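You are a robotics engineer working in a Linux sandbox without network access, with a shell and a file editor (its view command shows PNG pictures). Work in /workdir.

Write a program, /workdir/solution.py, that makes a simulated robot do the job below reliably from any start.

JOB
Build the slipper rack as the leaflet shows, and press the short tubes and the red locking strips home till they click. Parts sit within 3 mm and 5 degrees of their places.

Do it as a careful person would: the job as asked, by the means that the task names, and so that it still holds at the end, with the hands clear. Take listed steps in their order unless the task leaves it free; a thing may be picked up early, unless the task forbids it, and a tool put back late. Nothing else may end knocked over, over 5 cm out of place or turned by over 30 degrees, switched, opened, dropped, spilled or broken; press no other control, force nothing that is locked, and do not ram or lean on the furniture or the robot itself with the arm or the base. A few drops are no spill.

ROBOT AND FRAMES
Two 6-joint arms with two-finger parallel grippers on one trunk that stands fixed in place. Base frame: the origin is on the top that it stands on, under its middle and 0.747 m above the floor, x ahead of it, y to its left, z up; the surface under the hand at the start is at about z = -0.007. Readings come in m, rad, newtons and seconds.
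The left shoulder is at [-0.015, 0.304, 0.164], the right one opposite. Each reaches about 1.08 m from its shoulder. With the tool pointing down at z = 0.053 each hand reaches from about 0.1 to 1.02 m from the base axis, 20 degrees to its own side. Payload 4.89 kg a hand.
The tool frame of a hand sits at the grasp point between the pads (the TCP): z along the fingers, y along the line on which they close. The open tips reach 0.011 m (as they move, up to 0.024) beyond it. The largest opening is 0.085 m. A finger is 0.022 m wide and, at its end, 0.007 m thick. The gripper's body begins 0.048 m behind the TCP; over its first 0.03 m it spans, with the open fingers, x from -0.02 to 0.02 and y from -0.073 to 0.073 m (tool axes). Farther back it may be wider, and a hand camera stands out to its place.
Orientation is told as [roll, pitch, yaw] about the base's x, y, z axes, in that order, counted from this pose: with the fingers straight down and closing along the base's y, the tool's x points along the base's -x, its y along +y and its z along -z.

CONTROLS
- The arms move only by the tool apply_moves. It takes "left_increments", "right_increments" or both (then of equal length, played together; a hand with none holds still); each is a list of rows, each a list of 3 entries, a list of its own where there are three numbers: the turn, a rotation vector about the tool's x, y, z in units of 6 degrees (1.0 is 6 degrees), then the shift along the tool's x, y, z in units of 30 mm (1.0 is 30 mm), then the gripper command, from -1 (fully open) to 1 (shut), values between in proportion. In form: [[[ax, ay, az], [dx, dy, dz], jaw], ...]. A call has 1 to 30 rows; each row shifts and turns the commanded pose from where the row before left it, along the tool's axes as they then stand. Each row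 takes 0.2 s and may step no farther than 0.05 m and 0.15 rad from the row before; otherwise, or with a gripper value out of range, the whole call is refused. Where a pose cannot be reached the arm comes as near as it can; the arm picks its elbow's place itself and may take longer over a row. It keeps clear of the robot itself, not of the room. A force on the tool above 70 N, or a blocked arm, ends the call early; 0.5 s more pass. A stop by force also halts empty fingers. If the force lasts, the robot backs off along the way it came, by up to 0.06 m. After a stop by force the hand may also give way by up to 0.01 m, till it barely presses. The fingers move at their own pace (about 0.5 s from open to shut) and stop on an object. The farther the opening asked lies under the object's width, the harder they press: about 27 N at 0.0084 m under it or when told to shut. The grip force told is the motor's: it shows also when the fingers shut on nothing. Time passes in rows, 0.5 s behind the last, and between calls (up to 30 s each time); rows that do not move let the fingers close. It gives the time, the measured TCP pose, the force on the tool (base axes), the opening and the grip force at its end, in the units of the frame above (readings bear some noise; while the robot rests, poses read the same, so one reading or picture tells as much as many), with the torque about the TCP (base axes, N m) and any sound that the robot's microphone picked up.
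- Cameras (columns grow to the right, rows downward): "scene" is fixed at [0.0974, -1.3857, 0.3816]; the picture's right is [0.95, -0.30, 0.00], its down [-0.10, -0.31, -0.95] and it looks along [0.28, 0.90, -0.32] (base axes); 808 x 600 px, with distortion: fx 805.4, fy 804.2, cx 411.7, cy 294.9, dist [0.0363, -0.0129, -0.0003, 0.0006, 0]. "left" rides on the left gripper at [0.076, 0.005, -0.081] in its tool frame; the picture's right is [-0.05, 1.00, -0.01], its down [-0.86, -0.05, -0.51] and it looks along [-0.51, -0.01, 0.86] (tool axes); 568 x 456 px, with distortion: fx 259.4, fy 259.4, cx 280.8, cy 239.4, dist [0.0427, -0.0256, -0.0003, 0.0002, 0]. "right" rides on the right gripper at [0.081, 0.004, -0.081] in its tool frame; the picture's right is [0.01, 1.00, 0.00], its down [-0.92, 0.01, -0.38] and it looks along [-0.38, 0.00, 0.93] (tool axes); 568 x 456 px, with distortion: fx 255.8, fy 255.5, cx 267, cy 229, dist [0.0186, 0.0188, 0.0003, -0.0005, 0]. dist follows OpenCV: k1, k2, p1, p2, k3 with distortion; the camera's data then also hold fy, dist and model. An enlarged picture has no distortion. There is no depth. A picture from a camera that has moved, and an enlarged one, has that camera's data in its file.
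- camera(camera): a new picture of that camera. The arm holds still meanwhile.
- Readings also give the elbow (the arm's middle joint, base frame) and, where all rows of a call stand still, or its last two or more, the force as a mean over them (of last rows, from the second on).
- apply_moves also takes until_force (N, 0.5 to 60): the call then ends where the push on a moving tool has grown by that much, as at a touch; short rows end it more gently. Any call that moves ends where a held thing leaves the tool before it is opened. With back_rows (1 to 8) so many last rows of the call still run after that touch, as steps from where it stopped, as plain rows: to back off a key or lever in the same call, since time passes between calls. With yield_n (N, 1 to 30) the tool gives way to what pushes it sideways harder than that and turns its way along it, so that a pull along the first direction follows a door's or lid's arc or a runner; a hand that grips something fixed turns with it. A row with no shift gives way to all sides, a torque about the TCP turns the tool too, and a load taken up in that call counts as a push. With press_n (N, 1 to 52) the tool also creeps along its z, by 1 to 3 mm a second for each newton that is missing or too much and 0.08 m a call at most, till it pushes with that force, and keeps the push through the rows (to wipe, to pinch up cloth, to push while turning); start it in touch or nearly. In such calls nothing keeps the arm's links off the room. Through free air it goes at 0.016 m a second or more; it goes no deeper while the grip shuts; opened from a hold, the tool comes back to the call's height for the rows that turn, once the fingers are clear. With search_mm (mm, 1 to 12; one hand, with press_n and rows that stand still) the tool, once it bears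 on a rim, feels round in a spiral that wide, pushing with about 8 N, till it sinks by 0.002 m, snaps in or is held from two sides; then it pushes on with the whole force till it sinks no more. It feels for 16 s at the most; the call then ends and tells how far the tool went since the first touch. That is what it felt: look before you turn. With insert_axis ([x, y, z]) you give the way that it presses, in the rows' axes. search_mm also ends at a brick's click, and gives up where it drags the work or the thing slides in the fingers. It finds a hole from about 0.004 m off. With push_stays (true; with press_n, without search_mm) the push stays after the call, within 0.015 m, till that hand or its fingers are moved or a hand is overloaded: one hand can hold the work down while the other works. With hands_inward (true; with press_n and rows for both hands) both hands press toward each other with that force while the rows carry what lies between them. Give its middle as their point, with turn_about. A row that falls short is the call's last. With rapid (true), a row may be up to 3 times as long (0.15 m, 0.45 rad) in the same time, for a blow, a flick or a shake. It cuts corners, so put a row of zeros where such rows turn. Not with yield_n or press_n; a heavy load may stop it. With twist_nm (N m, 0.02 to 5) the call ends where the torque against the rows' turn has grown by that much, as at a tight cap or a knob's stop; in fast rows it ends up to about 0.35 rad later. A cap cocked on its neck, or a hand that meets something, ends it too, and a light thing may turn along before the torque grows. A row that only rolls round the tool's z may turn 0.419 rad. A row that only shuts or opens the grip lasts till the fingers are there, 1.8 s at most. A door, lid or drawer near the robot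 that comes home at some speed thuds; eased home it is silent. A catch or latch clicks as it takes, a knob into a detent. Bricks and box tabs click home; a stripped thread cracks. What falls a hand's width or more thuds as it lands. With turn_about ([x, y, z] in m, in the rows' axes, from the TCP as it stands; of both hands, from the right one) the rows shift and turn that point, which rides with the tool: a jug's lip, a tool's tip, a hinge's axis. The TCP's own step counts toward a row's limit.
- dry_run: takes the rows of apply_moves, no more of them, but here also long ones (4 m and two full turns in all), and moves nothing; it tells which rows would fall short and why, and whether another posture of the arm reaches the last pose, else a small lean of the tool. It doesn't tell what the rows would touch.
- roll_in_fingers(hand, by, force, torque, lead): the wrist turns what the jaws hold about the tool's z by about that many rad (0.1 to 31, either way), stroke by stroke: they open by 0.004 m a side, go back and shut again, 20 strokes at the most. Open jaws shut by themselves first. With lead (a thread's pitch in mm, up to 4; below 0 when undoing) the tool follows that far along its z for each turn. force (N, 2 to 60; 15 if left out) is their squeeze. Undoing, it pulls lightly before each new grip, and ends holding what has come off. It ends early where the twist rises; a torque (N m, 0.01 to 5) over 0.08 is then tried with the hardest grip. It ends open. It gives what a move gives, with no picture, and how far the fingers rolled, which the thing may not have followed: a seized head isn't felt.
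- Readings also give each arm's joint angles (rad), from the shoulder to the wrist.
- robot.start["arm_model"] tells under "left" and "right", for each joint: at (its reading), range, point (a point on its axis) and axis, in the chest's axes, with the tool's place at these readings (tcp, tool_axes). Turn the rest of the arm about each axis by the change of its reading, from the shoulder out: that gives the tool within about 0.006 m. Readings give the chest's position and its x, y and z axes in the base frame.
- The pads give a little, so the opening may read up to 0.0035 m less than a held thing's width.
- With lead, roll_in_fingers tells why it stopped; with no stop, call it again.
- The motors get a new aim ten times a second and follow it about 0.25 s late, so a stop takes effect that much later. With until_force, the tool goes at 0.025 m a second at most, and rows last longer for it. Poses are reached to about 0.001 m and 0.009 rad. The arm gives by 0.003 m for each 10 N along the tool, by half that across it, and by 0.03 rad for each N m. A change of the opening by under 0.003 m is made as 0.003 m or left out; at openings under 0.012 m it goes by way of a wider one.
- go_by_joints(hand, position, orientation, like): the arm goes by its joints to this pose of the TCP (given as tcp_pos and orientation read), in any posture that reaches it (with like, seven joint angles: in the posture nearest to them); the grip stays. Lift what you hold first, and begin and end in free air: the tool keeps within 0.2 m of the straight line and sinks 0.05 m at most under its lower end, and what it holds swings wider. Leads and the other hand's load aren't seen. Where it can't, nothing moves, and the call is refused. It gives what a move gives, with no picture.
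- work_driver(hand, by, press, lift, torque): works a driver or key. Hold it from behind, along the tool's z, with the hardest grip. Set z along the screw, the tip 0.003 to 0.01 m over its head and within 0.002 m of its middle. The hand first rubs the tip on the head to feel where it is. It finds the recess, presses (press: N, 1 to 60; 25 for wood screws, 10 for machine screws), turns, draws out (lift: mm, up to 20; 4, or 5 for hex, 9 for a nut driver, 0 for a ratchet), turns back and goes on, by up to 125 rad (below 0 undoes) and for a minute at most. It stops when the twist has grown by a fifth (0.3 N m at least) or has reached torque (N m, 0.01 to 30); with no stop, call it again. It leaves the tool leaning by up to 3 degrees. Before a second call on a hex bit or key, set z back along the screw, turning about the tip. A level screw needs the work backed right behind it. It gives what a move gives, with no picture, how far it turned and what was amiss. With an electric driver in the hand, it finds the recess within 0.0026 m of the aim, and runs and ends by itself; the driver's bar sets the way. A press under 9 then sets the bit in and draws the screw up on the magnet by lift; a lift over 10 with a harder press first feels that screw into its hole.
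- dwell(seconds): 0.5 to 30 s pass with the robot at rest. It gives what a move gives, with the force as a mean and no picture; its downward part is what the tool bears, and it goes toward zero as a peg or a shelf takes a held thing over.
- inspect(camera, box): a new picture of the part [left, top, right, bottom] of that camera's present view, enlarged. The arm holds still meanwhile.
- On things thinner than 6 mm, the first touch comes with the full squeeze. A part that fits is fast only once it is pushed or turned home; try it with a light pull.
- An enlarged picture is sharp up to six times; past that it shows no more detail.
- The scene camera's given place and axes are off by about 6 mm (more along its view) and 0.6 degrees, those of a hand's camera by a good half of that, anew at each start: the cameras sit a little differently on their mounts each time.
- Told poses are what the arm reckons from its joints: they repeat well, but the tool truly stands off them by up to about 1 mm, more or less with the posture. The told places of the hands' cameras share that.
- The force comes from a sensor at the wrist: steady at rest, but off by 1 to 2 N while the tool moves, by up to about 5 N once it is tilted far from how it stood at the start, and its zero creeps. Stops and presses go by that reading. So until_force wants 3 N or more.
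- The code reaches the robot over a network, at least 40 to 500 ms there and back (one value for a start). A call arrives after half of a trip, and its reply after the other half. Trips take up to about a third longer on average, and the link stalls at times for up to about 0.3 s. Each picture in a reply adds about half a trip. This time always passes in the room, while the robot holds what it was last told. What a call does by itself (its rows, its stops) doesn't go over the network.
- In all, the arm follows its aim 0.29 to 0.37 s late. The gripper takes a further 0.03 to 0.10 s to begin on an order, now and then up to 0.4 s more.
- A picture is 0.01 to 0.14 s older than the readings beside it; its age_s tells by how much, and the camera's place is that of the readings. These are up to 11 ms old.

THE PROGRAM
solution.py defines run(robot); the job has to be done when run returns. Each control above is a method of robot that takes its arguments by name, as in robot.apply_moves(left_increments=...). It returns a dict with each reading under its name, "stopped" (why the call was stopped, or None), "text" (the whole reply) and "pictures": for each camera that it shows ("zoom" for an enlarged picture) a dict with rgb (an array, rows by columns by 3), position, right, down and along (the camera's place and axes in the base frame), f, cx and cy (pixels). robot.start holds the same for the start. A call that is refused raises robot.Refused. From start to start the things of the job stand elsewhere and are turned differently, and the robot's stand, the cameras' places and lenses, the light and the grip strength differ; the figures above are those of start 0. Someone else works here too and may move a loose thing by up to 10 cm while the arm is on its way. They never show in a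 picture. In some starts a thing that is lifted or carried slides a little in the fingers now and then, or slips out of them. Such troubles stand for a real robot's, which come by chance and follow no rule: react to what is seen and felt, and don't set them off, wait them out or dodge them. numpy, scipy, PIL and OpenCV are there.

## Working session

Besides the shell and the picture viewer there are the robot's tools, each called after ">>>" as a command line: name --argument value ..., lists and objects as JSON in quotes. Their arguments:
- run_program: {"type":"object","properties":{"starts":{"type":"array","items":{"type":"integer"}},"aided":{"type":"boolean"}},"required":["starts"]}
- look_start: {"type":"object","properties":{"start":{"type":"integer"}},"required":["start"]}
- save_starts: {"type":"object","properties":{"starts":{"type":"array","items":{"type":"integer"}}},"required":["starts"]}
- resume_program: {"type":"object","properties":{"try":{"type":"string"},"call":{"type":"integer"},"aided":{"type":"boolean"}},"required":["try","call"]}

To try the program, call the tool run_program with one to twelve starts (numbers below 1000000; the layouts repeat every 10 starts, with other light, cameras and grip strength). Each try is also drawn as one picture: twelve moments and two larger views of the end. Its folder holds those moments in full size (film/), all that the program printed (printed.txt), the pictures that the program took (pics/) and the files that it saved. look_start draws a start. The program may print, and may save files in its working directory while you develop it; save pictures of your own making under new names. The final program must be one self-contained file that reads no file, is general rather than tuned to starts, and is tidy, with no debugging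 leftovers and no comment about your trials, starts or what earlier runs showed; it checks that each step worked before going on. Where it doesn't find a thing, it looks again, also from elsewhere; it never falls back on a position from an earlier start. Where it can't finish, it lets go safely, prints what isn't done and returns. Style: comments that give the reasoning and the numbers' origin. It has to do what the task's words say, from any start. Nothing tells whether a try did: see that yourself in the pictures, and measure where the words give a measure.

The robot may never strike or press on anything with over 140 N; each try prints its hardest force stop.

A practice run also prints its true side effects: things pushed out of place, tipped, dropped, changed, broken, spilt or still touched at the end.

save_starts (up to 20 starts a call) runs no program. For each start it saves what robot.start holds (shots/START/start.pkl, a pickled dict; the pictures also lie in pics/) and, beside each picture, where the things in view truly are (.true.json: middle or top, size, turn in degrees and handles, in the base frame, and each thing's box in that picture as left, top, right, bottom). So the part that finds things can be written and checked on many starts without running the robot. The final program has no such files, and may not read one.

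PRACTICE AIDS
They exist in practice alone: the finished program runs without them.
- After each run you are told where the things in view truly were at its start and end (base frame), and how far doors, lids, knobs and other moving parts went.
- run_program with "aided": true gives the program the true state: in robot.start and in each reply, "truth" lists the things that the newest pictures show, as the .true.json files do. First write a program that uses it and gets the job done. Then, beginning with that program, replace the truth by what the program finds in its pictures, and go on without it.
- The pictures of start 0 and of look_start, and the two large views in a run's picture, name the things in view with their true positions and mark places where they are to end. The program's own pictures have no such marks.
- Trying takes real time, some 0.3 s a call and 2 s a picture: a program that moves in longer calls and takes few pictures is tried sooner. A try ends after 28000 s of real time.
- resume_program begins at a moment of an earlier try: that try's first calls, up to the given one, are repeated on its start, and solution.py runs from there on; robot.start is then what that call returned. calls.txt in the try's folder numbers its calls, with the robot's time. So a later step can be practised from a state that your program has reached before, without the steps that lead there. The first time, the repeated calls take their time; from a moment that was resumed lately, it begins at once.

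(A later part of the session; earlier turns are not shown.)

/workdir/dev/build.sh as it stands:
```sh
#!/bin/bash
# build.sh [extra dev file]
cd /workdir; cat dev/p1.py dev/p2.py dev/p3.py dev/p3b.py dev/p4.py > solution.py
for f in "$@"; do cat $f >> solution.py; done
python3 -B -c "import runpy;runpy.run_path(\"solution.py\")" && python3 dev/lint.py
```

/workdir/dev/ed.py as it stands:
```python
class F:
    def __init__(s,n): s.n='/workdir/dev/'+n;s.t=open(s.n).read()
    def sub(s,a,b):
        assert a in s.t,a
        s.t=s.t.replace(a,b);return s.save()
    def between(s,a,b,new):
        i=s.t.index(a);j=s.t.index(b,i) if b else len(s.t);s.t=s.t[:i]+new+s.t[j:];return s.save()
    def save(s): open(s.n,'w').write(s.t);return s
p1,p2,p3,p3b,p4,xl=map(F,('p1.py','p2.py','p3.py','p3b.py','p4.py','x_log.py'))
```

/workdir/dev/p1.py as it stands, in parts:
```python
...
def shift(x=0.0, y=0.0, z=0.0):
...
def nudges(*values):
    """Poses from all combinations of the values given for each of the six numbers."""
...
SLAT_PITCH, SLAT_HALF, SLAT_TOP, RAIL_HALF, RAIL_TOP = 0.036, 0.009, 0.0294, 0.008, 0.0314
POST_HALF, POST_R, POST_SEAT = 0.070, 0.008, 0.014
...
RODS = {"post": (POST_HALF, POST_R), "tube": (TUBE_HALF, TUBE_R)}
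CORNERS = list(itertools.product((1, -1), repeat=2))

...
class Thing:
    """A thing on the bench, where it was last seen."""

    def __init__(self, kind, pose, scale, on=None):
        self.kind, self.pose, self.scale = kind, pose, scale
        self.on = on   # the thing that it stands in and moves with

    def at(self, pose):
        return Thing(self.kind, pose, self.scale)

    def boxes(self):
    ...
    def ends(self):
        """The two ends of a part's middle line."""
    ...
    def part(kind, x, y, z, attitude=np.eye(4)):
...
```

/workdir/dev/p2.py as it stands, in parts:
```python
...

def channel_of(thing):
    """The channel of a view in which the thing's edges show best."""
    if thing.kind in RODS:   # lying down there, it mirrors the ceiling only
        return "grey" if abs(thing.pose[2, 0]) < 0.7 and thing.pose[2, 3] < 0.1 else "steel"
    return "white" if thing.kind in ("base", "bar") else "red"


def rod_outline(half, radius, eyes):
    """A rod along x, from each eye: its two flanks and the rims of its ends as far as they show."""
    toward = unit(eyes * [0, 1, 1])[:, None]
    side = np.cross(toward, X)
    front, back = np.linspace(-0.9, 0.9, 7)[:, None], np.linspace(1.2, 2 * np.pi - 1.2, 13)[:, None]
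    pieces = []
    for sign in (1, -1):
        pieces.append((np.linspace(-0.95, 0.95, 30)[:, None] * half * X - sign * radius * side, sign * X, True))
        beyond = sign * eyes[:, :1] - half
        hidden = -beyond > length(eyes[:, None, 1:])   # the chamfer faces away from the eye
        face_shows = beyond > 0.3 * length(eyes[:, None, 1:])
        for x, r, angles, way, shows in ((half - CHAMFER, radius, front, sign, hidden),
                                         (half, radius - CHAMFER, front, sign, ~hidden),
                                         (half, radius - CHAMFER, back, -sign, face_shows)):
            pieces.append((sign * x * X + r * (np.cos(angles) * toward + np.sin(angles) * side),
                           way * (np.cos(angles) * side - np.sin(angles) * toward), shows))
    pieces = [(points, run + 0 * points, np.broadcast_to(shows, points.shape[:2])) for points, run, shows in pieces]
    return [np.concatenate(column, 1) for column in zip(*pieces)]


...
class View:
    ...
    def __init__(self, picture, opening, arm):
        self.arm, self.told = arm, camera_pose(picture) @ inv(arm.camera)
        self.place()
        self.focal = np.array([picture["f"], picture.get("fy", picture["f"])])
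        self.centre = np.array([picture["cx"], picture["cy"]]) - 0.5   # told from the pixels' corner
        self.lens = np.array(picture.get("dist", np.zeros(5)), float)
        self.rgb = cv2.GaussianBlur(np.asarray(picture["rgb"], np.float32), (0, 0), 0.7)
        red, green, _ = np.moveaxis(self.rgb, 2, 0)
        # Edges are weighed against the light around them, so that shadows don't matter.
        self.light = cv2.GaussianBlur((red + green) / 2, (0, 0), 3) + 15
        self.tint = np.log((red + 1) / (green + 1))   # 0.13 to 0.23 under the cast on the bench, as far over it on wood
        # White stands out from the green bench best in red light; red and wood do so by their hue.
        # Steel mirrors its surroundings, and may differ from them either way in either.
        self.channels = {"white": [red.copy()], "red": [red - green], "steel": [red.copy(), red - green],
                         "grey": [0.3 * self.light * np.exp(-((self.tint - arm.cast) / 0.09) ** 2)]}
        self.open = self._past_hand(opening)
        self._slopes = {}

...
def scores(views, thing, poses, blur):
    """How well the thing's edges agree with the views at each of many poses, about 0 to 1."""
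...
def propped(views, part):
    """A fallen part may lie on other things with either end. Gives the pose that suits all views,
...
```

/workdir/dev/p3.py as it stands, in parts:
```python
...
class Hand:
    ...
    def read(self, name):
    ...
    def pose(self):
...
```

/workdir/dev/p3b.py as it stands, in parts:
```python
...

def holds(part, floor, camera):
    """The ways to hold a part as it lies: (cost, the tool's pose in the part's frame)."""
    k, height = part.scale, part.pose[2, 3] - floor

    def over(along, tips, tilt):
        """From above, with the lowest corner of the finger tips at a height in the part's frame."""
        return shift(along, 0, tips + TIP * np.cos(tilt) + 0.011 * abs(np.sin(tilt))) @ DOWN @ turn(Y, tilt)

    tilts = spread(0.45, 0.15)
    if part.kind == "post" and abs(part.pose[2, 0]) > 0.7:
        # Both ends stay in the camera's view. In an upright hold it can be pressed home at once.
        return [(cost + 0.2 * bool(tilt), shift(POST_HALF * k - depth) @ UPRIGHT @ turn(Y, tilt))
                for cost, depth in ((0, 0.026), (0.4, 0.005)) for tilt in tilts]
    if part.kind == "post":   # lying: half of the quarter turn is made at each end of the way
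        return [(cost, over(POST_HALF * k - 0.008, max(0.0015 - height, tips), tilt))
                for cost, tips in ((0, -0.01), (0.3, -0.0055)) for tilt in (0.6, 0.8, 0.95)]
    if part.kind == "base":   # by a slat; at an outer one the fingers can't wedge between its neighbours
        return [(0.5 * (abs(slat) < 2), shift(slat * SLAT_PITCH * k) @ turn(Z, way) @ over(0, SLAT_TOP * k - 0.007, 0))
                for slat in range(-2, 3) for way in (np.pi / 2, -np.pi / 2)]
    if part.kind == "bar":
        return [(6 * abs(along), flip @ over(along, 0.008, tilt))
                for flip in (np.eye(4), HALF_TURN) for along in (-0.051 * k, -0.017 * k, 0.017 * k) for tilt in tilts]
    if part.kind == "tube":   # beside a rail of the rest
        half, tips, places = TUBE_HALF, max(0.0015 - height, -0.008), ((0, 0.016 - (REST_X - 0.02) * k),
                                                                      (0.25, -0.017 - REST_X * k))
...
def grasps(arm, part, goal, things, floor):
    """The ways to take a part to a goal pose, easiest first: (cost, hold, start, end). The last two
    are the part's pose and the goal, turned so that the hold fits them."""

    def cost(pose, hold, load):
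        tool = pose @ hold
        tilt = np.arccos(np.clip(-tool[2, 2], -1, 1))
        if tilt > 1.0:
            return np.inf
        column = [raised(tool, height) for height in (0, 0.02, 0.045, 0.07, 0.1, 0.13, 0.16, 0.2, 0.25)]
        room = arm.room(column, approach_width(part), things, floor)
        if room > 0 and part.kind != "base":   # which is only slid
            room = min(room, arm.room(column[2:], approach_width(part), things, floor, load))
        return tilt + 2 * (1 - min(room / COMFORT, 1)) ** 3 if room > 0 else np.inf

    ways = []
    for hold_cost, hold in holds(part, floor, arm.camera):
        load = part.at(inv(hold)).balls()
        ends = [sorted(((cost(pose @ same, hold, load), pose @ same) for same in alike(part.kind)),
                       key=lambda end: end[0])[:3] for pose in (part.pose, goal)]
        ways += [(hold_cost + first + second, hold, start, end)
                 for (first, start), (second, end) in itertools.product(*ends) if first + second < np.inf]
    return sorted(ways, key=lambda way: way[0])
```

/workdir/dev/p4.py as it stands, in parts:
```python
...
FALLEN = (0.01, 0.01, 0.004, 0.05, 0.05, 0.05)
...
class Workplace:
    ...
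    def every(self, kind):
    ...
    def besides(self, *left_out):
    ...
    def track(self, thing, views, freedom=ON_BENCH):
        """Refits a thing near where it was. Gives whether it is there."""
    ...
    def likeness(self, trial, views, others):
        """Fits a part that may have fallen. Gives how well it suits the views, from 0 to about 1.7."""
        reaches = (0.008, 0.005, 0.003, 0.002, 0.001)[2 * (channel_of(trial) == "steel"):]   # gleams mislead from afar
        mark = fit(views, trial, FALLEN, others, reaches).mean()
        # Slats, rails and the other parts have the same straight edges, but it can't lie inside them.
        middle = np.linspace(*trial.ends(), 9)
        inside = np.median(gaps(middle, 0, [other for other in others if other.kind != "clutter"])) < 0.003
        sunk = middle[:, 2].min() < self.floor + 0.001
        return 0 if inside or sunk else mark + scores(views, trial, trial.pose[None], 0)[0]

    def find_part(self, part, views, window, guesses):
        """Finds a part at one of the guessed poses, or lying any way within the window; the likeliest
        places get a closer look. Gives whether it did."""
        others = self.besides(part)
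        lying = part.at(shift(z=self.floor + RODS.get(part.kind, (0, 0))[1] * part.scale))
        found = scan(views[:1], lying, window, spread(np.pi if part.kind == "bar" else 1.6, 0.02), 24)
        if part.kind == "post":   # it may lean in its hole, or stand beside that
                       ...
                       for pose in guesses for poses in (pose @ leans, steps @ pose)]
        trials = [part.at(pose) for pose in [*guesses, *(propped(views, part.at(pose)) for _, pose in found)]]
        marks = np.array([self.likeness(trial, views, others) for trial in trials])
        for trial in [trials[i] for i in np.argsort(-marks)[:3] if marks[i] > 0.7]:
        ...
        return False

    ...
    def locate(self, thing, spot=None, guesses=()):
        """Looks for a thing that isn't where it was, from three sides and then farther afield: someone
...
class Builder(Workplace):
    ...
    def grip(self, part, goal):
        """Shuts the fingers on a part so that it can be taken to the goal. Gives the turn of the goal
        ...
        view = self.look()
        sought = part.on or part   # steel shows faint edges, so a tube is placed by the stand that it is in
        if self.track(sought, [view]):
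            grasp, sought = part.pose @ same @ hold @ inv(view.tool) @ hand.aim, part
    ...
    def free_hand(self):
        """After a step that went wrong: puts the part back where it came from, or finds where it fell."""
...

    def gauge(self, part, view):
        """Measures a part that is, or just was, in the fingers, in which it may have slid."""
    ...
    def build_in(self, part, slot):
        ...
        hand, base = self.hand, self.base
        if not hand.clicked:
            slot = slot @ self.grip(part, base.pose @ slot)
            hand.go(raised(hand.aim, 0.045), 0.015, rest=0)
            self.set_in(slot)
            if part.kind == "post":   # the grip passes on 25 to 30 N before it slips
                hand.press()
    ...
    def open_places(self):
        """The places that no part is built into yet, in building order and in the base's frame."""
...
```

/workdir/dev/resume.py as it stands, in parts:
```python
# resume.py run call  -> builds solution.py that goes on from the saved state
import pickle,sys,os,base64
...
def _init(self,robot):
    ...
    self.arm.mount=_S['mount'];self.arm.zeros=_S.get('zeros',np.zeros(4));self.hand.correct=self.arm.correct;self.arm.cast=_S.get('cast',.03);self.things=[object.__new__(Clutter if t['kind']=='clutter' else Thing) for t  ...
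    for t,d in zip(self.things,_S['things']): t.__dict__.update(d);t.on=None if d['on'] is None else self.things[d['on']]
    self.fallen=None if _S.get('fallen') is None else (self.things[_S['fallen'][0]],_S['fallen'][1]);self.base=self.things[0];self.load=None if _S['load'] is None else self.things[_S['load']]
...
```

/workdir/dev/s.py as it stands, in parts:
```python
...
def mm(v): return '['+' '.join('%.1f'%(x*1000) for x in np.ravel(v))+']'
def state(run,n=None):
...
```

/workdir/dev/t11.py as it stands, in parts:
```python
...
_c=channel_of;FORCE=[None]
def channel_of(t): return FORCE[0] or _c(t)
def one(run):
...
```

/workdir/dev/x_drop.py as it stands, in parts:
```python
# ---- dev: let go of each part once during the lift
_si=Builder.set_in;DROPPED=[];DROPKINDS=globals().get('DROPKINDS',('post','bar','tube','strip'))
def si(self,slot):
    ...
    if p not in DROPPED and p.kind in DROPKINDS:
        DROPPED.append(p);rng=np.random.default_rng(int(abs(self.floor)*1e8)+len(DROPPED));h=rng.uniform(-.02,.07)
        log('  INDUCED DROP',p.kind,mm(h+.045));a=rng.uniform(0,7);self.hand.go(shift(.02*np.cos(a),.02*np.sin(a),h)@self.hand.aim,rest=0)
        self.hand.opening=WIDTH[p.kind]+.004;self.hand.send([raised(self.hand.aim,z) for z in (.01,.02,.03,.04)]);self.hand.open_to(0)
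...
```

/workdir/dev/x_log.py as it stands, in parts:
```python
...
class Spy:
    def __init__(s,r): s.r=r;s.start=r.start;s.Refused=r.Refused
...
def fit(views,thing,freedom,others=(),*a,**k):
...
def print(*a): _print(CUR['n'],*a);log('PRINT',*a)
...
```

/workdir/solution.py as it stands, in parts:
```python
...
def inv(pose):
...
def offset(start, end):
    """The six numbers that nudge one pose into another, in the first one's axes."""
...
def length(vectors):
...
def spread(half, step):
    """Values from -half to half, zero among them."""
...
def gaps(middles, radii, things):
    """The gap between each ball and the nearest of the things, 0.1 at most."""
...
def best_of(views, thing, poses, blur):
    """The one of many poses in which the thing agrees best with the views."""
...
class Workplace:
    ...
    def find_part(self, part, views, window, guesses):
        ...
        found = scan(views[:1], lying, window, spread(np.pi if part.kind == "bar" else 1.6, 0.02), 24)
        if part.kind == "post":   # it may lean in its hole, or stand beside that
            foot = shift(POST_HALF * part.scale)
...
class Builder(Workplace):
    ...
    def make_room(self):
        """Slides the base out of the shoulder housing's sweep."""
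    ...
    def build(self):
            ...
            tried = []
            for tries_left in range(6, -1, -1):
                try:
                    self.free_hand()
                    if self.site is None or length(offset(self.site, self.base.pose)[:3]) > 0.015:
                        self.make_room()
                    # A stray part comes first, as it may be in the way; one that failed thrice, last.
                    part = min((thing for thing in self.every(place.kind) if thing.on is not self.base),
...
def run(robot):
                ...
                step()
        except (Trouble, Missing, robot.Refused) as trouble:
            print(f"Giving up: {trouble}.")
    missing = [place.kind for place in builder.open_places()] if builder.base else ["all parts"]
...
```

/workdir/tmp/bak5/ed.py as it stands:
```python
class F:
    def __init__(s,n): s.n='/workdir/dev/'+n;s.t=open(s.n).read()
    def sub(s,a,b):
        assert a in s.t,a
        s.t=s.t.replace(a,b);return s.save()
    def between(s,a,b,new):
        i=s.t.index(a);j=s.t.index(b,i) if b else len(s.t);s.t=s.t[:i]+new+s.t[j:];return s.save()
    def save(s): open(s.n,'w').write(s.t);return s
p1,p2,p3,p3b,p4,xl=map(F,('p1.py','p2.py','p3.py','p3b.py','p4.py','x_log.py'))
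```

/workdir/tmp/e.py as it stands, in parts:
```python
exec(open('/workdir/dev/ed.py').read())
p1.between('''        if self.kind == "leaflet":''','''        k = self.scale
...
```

```bash
cd /workdir; python3 - <<'EOF'
exec(open('dev/ed.py').read())
p1.sub('''    def __init__(self, kind, pose, scale, on=None):
        self.kind, self.pose, self.scale = kind, pose, scale
        self.on = on   # the thing that it stands in and moves with

    def at(self, pose):
        return Thing(self.kind, pose, self.scale)
''','''    def __init__(self, kind, pose, scale, on=None, channel=None):
        self.kind, self.pose, self.scale = kind, pose, scale
        self.on = on                                          # the thing that it stands in and moves with
        self.channel = channel or CHANNEL.get(kind, "red")   # of a view, in which its edges are sought

    def at(self, pose, channel=None):
        return Thing(self.kind, pose, self.scale, channel=channel or self.channel)
''')
p1.sub('CORNERS = list','CHANNEL = {"post": "steel", "tube": "steel", "base": "white", "bar": "white"}\nCORNERS = list')
p2.between('def channel_of','def rod_outline','')
p2.sub('channel_of(thing)','thing.channel')
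p2.sub('''        # Steel mirrors its surroundings, and may differ from them either way in either.
''','''        # Steel mirrors its surroundings, and may differ from them either way in either. Lying flat,
        # it mirrors the grey ceiling.
''')
p4.between('        reaches = (0.008, 0.005, 0.003, 0.002, 0.001)[2 *','        # Slats, rails','''        marks = []
        for channel in dict.fromkeys((trial.channel, CHANNEL.get(trial.kind, "red"))):
            seen = trial.at(trial.pose, channel)
            reaches = (0.008, 0.005, 0.003, 0.002, 0.001)[2 * (channel == "steel"):]   # gleams mislead from afar
            marks.append(fit(views, seen, FALLEN, others, reaches).mean() + scores(views, seen, seen.pose[None], 0)[0])
            if marks[-1] == max(marks):
                trial.pose = seen.pose
''')
p4.sub('''        middle = np.linspace(*trial.ends(), 9)
''','''        middle = np.linspace(*seen.ends(), 9)
''')
p4.sub("else mark + scores(views, trial, trial.pose[None], 0)[0]","else np.quantile(marks, 0.7)")
p4.sub('''        lying = part.at(shift(z=self.floor + RODS.get(part.kind, (0, 0))[1] * part.scale))
''','''        lying = (part.at(shift(z=self.floor + RODS[part.kind][1] * part.scale), "grey") if part.kind in RODS
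                 else part.at(shift(z=self.floor)))
''')
p4.sub('''        trials = [part.at(pose) for pose in [*guesses, *(propped(views, part.at(pose)) for _, pose in found)]]
''','''        trials = [part.at(pose) for pose in guesses] + [lying.at(propped(views, lying.at(pose))) for _, pose in found]
''')
p4.sub('''        sought = part.on or part   # steel shows faint edges, so a tube is placed by the stand that it is in
        if self.track(sought, [view]):''','''        # Steel shows faint edges, so a tube is placed by the stand that it is in, or else by several views.
        sought = part.on or part
        if sought.kind in RODS or self.track(sought, [view]):''')
for n in ('s.py','resume.py'): F(n).sub("t.__dict__.update(d);","t.channel=CHANNEL.get(d['kind'],'red');t.__dict__.update(d);")
F('x_drop.py').sub("h=rng.uniform(-.02,.07)","h=rng.uniform(-.025,.06)").sub(".02*np.cos(a),.02*np.sin(a)","SIDE*np.cos(a),SIDE*np.sin(a)").sub("_si=Builder","SIDE=.002;_si=Builder")
EOF
dev/build.sh dev/x_log.py dev/x_drop.py; OMP_NUM_THREADS=1 python3 dev/t7.py post,tube 024_start43 023_start43 020_start42 | cut -c1-130 | grep '\*'
```

```text
NO ATTR {'TOP', 'CELL', 'append'}
lines 1513 long []
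43 181 post 1.13 *[-1.1 0.7 -1.0]75 | 1.04 [430 -410 20.0] | 0.75 [440 -270 40.0] 4s
43 229 post 1.28 *[-1.5 1.4 1.2]72 | 0.72 [270 -90 -0.0] | 0.70 [300 90 10.0] 4s
43 265 post 0.79 [410 -520 20.0] | 0.59 *[-13.6 1.6 -15.1]89 | 0.42 [340 -530 30.0] 4s
43 313 post 1.21 *[-0.6 0.9 -0.3]75 | 0.99 [430 -300 20.0] | 0.75 [320 -220 -0.0] 4s
43 98 post 1.31 *[0.8 -1 -1.1]89 | 0.99 [90 -510 0.0] | 0.79 [240 -580 60.0] 4s
43 63 post 1.44 *[-0.7 0 -1.5]89 | 0.95 [30 -510 0.0] | 0.87 [110 -510 0.0] 4s
43 254 post 1.01 *[-6.8 3.4 -19.1]73 | 1.00 [30 -510 0.0] | 0.96 [150 -450 0.0] 4s
42 117 post 1.35 *[0 0.6 0.4]0 | 1.34 *[0 0.6 0.4]0 | 0.90 [320 -480 30.0] 4s
42 62 post 1.32 *[-0.5 0.7 0.7]1 | 1.32 *[-0.5 0.8 0.7]1 | 0.96 [30 -510 0.0] 4s
42 168 post 1.28 *[0 1.5 0.4]0 | 1.28 *[0 1.5 0.4]0 | 0.95 [90 -510 0.0] 4s
42 221 post 1.43 *[-0.3 0.4 0.1]0 | 1.43 *[-0.3 0.4 0.1]0 | 0.65 [240 -550 70.0] 4s
42 407 tube 1.39 *[-0.1 -0.3 -0.9]90 | 1.16 *[1.1 2 1.2]89 | 0.66 [430 -440 160.0] 3s
42 463 tube 1.36 *[-0.2 -0.6 -0.9]90 | 0.76 [430 -290 60.0] | 0.74 [370 -420 30.0] 3s
42 522 tube 1.38 *[-0.5 -1 -1.2]89 | 0.98 *[3.1 -2.6 -8.6]88 | 0.76 [460 -100 30.0] 3s
42 576 tube 1.39 *[-0.4 -0.6 -0.6]90 | 1.12 *[0.2 2.4 0.6]89 | 0.67 [370 -290 30.0] 3s
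42 624 tube 1.15 *[1.3 0.6 0.2]89 | 0.79 [310 170 10.0] | 0.54 [300 -40 20.0] 3s
42 671 tube 1.43 *[-1.1 -0.8 -1.1]90 | 1.43 *[-0.5 -0.8 -1.4]90 | 1.03 *[-1 -4.1 1.2]89 3s
42 725 tube 1.42 *[-0.3 -0.6 -1.6]90 | 1.38 *[-0.9 -1.4 -0.6]90 | 1.15 *[1.6 0.9 -3.4]86 3s
42 787 tube 1.38 *[-0.4 -0.8 -1.1]90 | 0.67 [560 -170 20.0] | 0.57 [290 -70 20.0] 3s
42 850 tube 1.40 *[-1 -0.9 -1.6]90 | 0.69 [360 40 10.0] | 0.67 [570 -170 10.0] 3s
```

>>> run_program --starts '[41,43]' --aided true

```text
start 41: the program ran to its end; ended at 382 s after 230 calls; force stops 0; side effects: rack post was dropped, not set down; picture: runs/026_start41/film.png
truly, at the start (base frame, m): slipper rack base middle [0.367, -0.314, 0.012], turned -96.0 degrees; side bar middle [0.242, -0.589, 0.012], turned -89.0 degrees; side bar middle [0.356, -0.631, 0.012], turned -74.0 degrees; long tube middle [0.323, 0.059, 0.01], turned -168.0 degrees; long tube middle [0.331, 0.018, 0.01], turned -168.0 degrees; long tube middle [0.34, -0.023, 0.01], turned -168.0 degrees; long tube middle [0.349, -0.064, 0.01], turned -168.0 degrees; long tube middle [0.358, -0.105, 0.01], turned -168.0 degrees; short tube middle [0.214, -0.515, 0.067], turned -25.0 degrees; short tube middle [0.26, -0.513, 0.067], turned -106.0 degrees; short tube middle [0.306, -0.511, 0.067], turned 148.0 degrees; short tube middle [0.352, -0.509, 0.067], turned 58.0 degrees; locking strip middle [0.38, -0.689, -0.002], turned -83.0 degrees; locking strip middle [0.316, -0.784, -0.002], turned -69.0 degrees; brown mailer left wall top middle [0.217, -0.926, -0.007], turned to 0.0 degrees (shut 90.0, open 0.0); brown mailer left inner wall middle [0.224, -0.892, -0.007], turned to 0.0 degrees (shut 90.0, open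 0.0)
truly, at the end (base frame, m): slipper rack base middle [0.393, -0.305, 0.012], turned -87.0 degrees; side bar middle [0.242, -0.589, 0.012], turned -89.0 degrees; side bar middle [0.356, -0.631, 0.012], turned -74.0 degrees; long tube middle [0.323, 0.059, 0.01], turned -168.0 degrees; long tube middle [0.331, 0.018, 0.01], turned -168.0 degrees; long tube middle [0.34, -0.023, 0.01], turned -168.0 degrees; long tube middle [0.349, -0.064, 0.01], turned -168.0 degrees; long tube middle [0.358, -0.105, 0.01], turned -168.0 degrees; short tube middle [0.48, -0.162, 0.076], turned -26.0 degrees; short tube middle [0.496, -0.437, 0.076], turned -121.0 degrees; short tube middle [0.401, -0.401, 0.031], turned 50.0 degrees; short tube middle [0.449, -0.49, 0.0], turned -85.0 degrees; locking strip middle [0.38, -0.689, -0.002], turned -83.0 degrees; locking strip middle [0.316, -0.784, -0.002], turned -69.0 degrees; peg middle [0.363, 0.348, 0.004], turned -87.0 degrees; peg middle [0.366, 0.295, 0.004], turned -87.0 degrees
truly, parts that move: brown mailer left wall top turns from 90 (shut) to 0 (open) degrees: 0 at the start, 0 to 0 on the way, 0 at the end; brown mailer left inner wall turns from 90 (shut) to 0 (open) degrees: 0 at the start, 0 to 0 on the way, 0 at the end; brown mailer left back ear turns from 90 (shut) to 0 (open) degrees: 0 at the start, 0 to 0 on the way, 0 at the end; brown mailer back wall turns from 90 (shut) to 0 (open) degrees: -0 at the start, -0 to -0 on the way, -0 at the end
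60 Trying again: a part slipped out of the fingers.
116 Trying again: a part slipped out of the fingers.
170 Trying again: a part slipped out of the fingers.
194 Trying again: no grasp of a post is within reach.
194 Trying again: no grasp of a post is within reach.
205 Trying again: a part slipped out of the fingers.
229 Trying again: no grasp of a post is within reach.
229 Trying again: no grasp of a post is within reach.
229 Giving up: no grasp of a post is within reach.
230 Not built in: post, post, bar, bar, tube, tube, tube, tube, tube, strip, strip.
230 calls 230 real 353s

start 43: the program ran to its end; ended at 421 s after 245 calls; force stops 0; side effects: none; picture: runs/026_start43/film.png
truly, at the start (base frame, m): slipper rack base middle [0.306, -0.391, 0.009], turned -88.0 degrees; side bar middle [0.226, -0.663, 0.009], turned -87.0 degrees; side bar middle [0.185, -0.715, 0.009], turned -92.0 degrees; long tube middle [0.339, -0.037, 0.007], turned 170.0 degrees; long tube middle [0.332, -0.076, 0.007], turned 170.0 degrees; long tube middle [0.325, -0.117, 0.007], turned 170.0 degrees; long tube middle [0.318, -0.155, 0.007], turned 170.0 degrees; long tube middle [0.311, -0.195, 0.007], turned 170.0 degrees; short tube middle [0.18, -0.585, 0.062], turned 115.0 degrees; short tube middle [0.224, -0.586, 0.062], turned -63.0 degrees; short tube middle [0.269, -0.586, 0.062], turned -133.0 degrees; short tube middle [0.313, -0.587, 0.062], turned -160.0 degrees; locking strip middle [0.196, -0.764, -0.004], turned -95.0 degrees; locking strip middle [0.139, -0.813, -0.004], turned -108.0 degrees; kitchen roll middle [0.415, -0.916, 0.105], turned -129.0 degrees; brown mailer tuck flap middle [0.328, -1.027, -0.008], turned to -0.0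 degrees (shut 90.0, open 0.0)
truly, at the end (base frame, m): slipper rack base middle [0.363, -0.392, 0.009], turned -90.0 degrees; side bar middle [0.226, -0.663, 0.009], turned -87.0 degrees; side bar middle [0.185, -0.715, 0.009], turned -92.0 degrees; long tube middle [0.339, -0.037, 0.007], turned 170.0 degrees; long tube middle [0.332, -0.076, 0.007], turned 170.0 degrees; long tube middle [0.325, -0.117, 0.007], turned 170.0 degrees; long tube middle [0.318, -0.155, 0.007], turned 170.0 degrees; long tube middle [0.311, -0.195, 0.007], turned 170.0 degrees; short tube middle [0.454, -0.259, 0.071], turned -169.0 degrees; short tube middle [0.455, -0.524, 0.071], turned -18.0 degrees; short tube middle [0.208, -0.536, -0.002], turned -99.0 degrees; short tube middle [0.271, -0.26, 0.071], turned -151.0 degrees; locking strip middle [0.196, -0.764, -0.004], turned -95.0 degrees; locking strip middle [0.139, -0.813, -0.004], turned -108.0 degrees; tube rest middle [0.325, -0.116, -0.001], turned -100.0 degrees; leaflet middle [0.593, 0.495, 0.123], turned -92.0 degrees
truly, parts that move: brown mailer tuck flap turns from 90 (shut) to 0 (open) degrees: -0 at the start, -0 to -0 on the way, -0 at the end
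58 Trying again: a part slipped out of the fingers.
113 Trying again: a part slipped out of the fingers.
166 Trying again: a part slipped out of the fingers.
190 Trying again: no grasp of a post is within reach.
190 Trying again: no grasp of a post is within reach.
201 Trying again: a part slipped out of the fingers.
244 Trying again: no grasp of a post is within reach.
244 Trying again: no grasp of a post is within reach.
244 Trying again: no grasp of a post is within reach.
244 Trying again: no grasp of a post is within reach.
244 Trying again: no grasp of a post is within reach.
244 Trying again: no grasp of a post is within reach.
244 Giving up: no grasp of a post is within reach.
245 Not built in: post, bar, bar, tube, tube, tube, tube, tube, strip, strip.
245 calls 245 real 394s
```

```bash
cd /workdir; python3 - <<'EOF'
exec(open('dev/ed.py').read())
p3b.sub('def holds(part, floor, camera):\n    """The ways to hold a part as it lies:','def holds(part, goal, floor, camera):\n    """The ways to hold a part as it lies:')
p3b.sub('holds(part, floor, arm.camera)','holds(part, goal, floor, arm.camera)')
p3b.between('    if part.kind == "post":   # lying','    if part.kind == "base"','''    if part.kind == "post":   # to stand a lying one up, half of the quarter turn is made at each end of the way
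        places, tilts = ([POST_HALF * k - 0.008], (0.6, 0.8, 0.95)) if abs(goal[2, 0]) > 0.7 else ((0, 0.05), tilts)
        return [(cost, over(along, max(0.0015 - height, tips), tilt))
                for cost, tips in ((0, -0.01), (0.3, -0.0055)) for along in places for tilt in tilts]
''')
p4.sub('''    def gauge(self, part, view):''','''    def lay_out(self, post, goal):
        """Lays a fallen post across the base's slats, where the hand has room to take it at a slant."""
        height = (SLAT_TOP + POST_R) * post.scale
        for pose in self.base.pose @ nudges((0, -0.02, 0.02), (0, -0.06, 0.06), height, 0, 0, (1, -1, 0.5, -0.5, 0)):
            if grasps(self.arm, post.at(pose), goal, self.besides(post), self.floor):
                self.picked_from = pose @ self.grip(post, pose)
                self.free_hand()
                self.locate(post)
                return

    def gauge(self, part, view):''')
p4.sub('''        if not hand.clicked:
            slot = slot @ self.grip(''','''        if not hand.clicked:
            if (part.kind == "post" and abs(part.pose[2, 0]) < 0.7
                    and not grasps(self.arm, part, base.pose @ slot, self.besides(part), self.floor)):
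                self.lay_out(part, base.pose @ slot)
            slot = slot @ self.grip(''')
EOF
cat > tmp/lp.py <<'EOF'
exec(open('/workdir/dev/s.py').read())
for run,n in (('026_start41',194),('026_start41',229),('026_start43',190),('026_start43',244)):
  B=state(run,n);g=B.base.pose@B.open_places()[0].pose
  for p in [t for t in B.every('post') if not t.on]:
    t0=time.time();P=B.base.pose @ nudges((0, -0.02, 0.02), (0, -0.06, 0.06), (SLAT_TOP + POST_R) * p.scale, 0, 0, (1, -1, 0.5, -0.5, 0))
    print(run,n,mm(p.ends()),[(len(grasps(B.arm,p.at(q),g,B.besides(p),B.floor)),len(grasps(B.arm,p,q,B.besides(p),B.floor))) for q in P[:5]],time.time()-t0)
EOF
OMP_NUM_THREADS=1 python3 tmp/lp.py
```

```text
026_start41 194 [348.0 -356.4 31.0 454.3 -447.1 31.7] [(0, 46), (9, 46), (6, 43), (3, 46), (3, 22)] 8.020606517791748
026_start41 229 [347.3 -355.7 31.0 453.6 -446.4 31.7] [(0, 46), (9, 46), (6, 43), (3, 46), (3, 22)] 7.8369996547698975
026_start41 229 [379.4 -496.3 -0.6 518.6 -483.4 -0.6] [(0, 80), (9, 88), (6, 65), (3, 86), (3, 41)] 9.037409782409668
026_start43 190 [141.6 -525.2 -3.3 274.7 -546.4 -3.3] [(0, 2), (0, 2), (3, 2), (3, 2), (0, 2)] 6.098947048187256
026_start43 244 [141.3 -525.1 -3.3 274.5 -546.4 -3.3] [(0, 4), (0, 4), (3, 4), (3, 2), (0, 4)] 6.109732389450073
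```

```bash
cd /workdir; echo "DROPKINDS=('bar','tube','strip')" > tmp/x_k.py; python3 dev/resume.py 026_start43 244 tmp/x_k.py dev/x_drop.py
```

```text
NO ATTR {'TOP', 'append', 'CELL'}
lines 1527 long []
```

>>> resume_program --try "026_start43" --call 244 --aided true

```text
start 43: the program ran to its end; ended at 1299 s after 547 calls; force stops 0; side effects: none; picture: runs/027_start43/film.png
truly, at the start (base frame, m): slipper rack base middle [0.306, -0.391, 0.009], turned -88.0 degrees; side bar middle [0.226, -0.663, 0.009], turned -87.0 degrees; side bar middle [0.185, -0.715, 0.009], turned -92.0 degrees; long tube middle [0.339, -0.037, 0.007], turned 170.0 degrees; long tube middle [0.332, -0.076, 0.007], turned 170.0 degrees; long tube middle [0.325, -0.117, 0.007], turned 170.0 degrees; long tube middle [0.318, -0.155, 0.007], turned 170.0 degrees; long tube middle [0.311, -0.195, 0.007], turned 170.0 degrees; short tube middle [0.18, -0.585, 0.062], turned 115.0 degrees; short tube middle [0.224, -0.586, 0.062], turned -63.0 degrees; short tube middle [0.269, -0.586, 0.062], turned -133.0 degrees; short tube middle [0.313, -0.587, 0.062], turned -160.0 degrees; locking strip middle [0.196, -0.764, -0.004], turned -95.0 degrees; locking strip middle [0.139, -0.813, -0.004], turned -108.0 degrees; kitchen roll middle [0.415, -0.916, 0.105], turned -129.0 degrees; brown mailer tuck flap middle [0.328, -1.027, -0.008], turned to -0.0 degrees (shut 90.0, open 0.0)
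truly, at the end (base frame, m): slipper rack base middle [0.363, -0.393, 0.009], turned -90.0 degrees; side bar middle [0.364, -0.526, 0.14], turned 90.0 degrees; side bar middle [0.362, -0.26, 0.14], turned -90.0 degrees; long tube middle [0.298, -0.394, 0.147], turned -90.0 degrees; long tube middle [0.331, -0.394, 0.147], turned -90.0 degrees; long tube middle [0.363, -0.393, 0.147], turned 90.0 degrees; long tube middle [0.395, -0.393, 0.147], turned -90.0 degrees; long tube middle [0.428, -0.393, 0.147], turned -89.0 degrees; short tube middle [0.453, -0.26, 0.071], turned -169.0 degrees; short tube middle [0.455, -0.525, 0.071], turned -18.0 degrees; short tube middle [0.272, -0.527, 0.071], turned -11.0 degrees; short tube middle [0.27, -0.261, 0.071], turned -151.0 degrees; locking strip middle [0.364, -0.526, 0.16], turned -90.0 degrees; locking strip middle [0.362, -0.26, 0.16], turned 91.0 degrees; tube rest middle [0.325, -0.117, -0.001], turned -100.0 degrees; leaflet middle [0.593, 0.495, 0.123], turned -92.0 degrees
truly, parts that move: brown mailer tuck flap turns from 90 (shut) to 0 (open) degrees: -0 at the start, -0 to -0 on the way, -0 at the end; brown mailer left lid wing turns from 90 (shut) to 0 (open) degrees: 0 at the start, 0 to 0 on the way, 0 at the end; brown mailer left back ear turns from 90 (shut) to 0 (open) degrees: 0 at the start, 0 to 0 on the way, 0 at the end
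309 Trying again: a part slipped out of the fingers.
361 Trying again: a part slipped out of the fingers.
412 Trying again: a part slipped out of the fingers.
465 Trying again: a part slipped out of the fingers.
520 Trying again: a part slipped out of the fingers.
573 Trying again: a part slipped out of the fingers.
629 Trying again: a part slipped out of the fingers.
684 Trying again: a part slipped out of the fingers.
742 Trying again: a part slipped out of the fingers.
791 The rack is built.
791 calls 791 real 819s
```

```bash
cd /workdir; python3 - <<'EOF'
exec(open('dev/ed.py').read())
p4.sub('''                    if self.site is None or length(offset(self.site, self.base.pose)[:3]) > 0.015:
                        self.make_room()
''','''                    astray = self.site is None or length(offset(self.site, self.base.pose)[:3]) > 0.015
                    if astray and tries_left > 4:   # if it can't be slid, it may yet do where it stands
                        self.make_room()
''')
p4.sub("range(6, -1, -1)","range(7, -1, -1)")
p4.sub("except (Trouble, Missing, robot.Refused) as trouble:\n","except Exception as trouble:   # whatever it was, the hand still has to let go and stand clear\n")
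p4.between('        if part.kind == "post":   # it may lean in its hole','        trials = [part.at(pose) for pose in guesses]','''        if part.kind == "post":   # it may lean in its hole, or stand on the bench or on something near by
            foot = shift(POST_HALF * part.scale)
            leans = inv(foot) @ nudges(0, 0, 0, 0, spread(0.22, 0.02), spread(0.22, 0.02)) @ foot
            steps = nudges(spread(0.105, 0.003), spread(0.105, 0.003), (-0.012, -0.005, 0.015, 0.021, 0.027), 0, 0, 0)
            guesses = [best_of(views, part, poses[gaps(poses[:, :3, 3], 0, others) > 0.004], 1.0)
                       for pose in guesses for poses in (pose @ leans, steps @ pose)
                       if gaps(poses[:, :3, 3], 0, others).max() > 0.004]
''')
EOF
dev/build.sh; OMP_NUM_THREADS=1 python3 dev/t7.py post 026_start41 020_start38 | cut -c1-130; grep -c "dev hooks\|INDUCED\|truth\|pickle" solution.py
```

```text
NO ATTR {'CELL', 'append', 'TOP'}
lines 1527 long []
41 120 post 1.46 *[-0.2 -0.1 -1.1]0 | 1.45 *[-0.2 -0.1 -1.1]0 | 0.97 [90 -510 -0.0] 7s
41 64 post 1.38 *[0.3 0.1 -0.4]0 | 1.38 *[0.3 0.1 -0.4]0 | 0.91 [90 -510 -0.0] 7s
41 209 post 1.25 *[0.3 1 -1.5]90 | 0.76 [420 -400 90.0] | 0.71 [530 -490 10.0] 7s
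41 174 post 1.27 *[8.3 1.7 0.0]4 | 0.97 [150 -450 0.0] | 0.96 *[6.8 -6.7 0.6]90 7s
38 65 post 1.47 *[-0.1 0.2 0.1]0 | 1.46 *[-0.1 0.2 0.1]0 | 0.69 [180 -700 40.0] 7s
38 122 post 1.07 *[3.9 9.9 -0.6]1 | 1.05 *[3.9 9.9 -0.7]2 | 0.78 [410 -540 70.0] 7s
38 170 post 1.13 [300 -420 30.0] | 1.04 [290 -560 100.0] | 0.72 [290 -500 20.0] 5s
38 214 post 0.70 [150 -780 30.0] | 0.63 [80 -770 40.0] | 0.60 [290 -690 80.0] 7s
38 262 post 1.43 *[0.2 0.1 1.3]9 | 0.85 [230 -570 100.0] | 0.81 [150 -440 0.0] 7s
38 310 post 1.24 *[-0 -0 0.7]9 | 0.88 [370 -540 40.0] | 0.85 [480 -600 80.0] 7s
38 358 post 1.00 *[-0 -0 0.3]9 | 0.84 [-40 -440 0.0] | 0.74 [170 -700 60.0] 7s
38 406 post 1.02 [300 70 0.0] | 0.65 [300 -130 20.0] | 0.62 [350 -260 30.0] 7s
38 441 post 1.40 *[-0.3 1 0.7]0 | 1.40 *[-0.3 1.1 0.7]0 | 0.99 [480 -600 80.0] 7s
38 496 post 1.46 *[-0.4 0.9 0.1]0 | 1.45 *[-0.4 0.8 0.1]0 | 0.84 [180 -700 50.0] 7s
0
```

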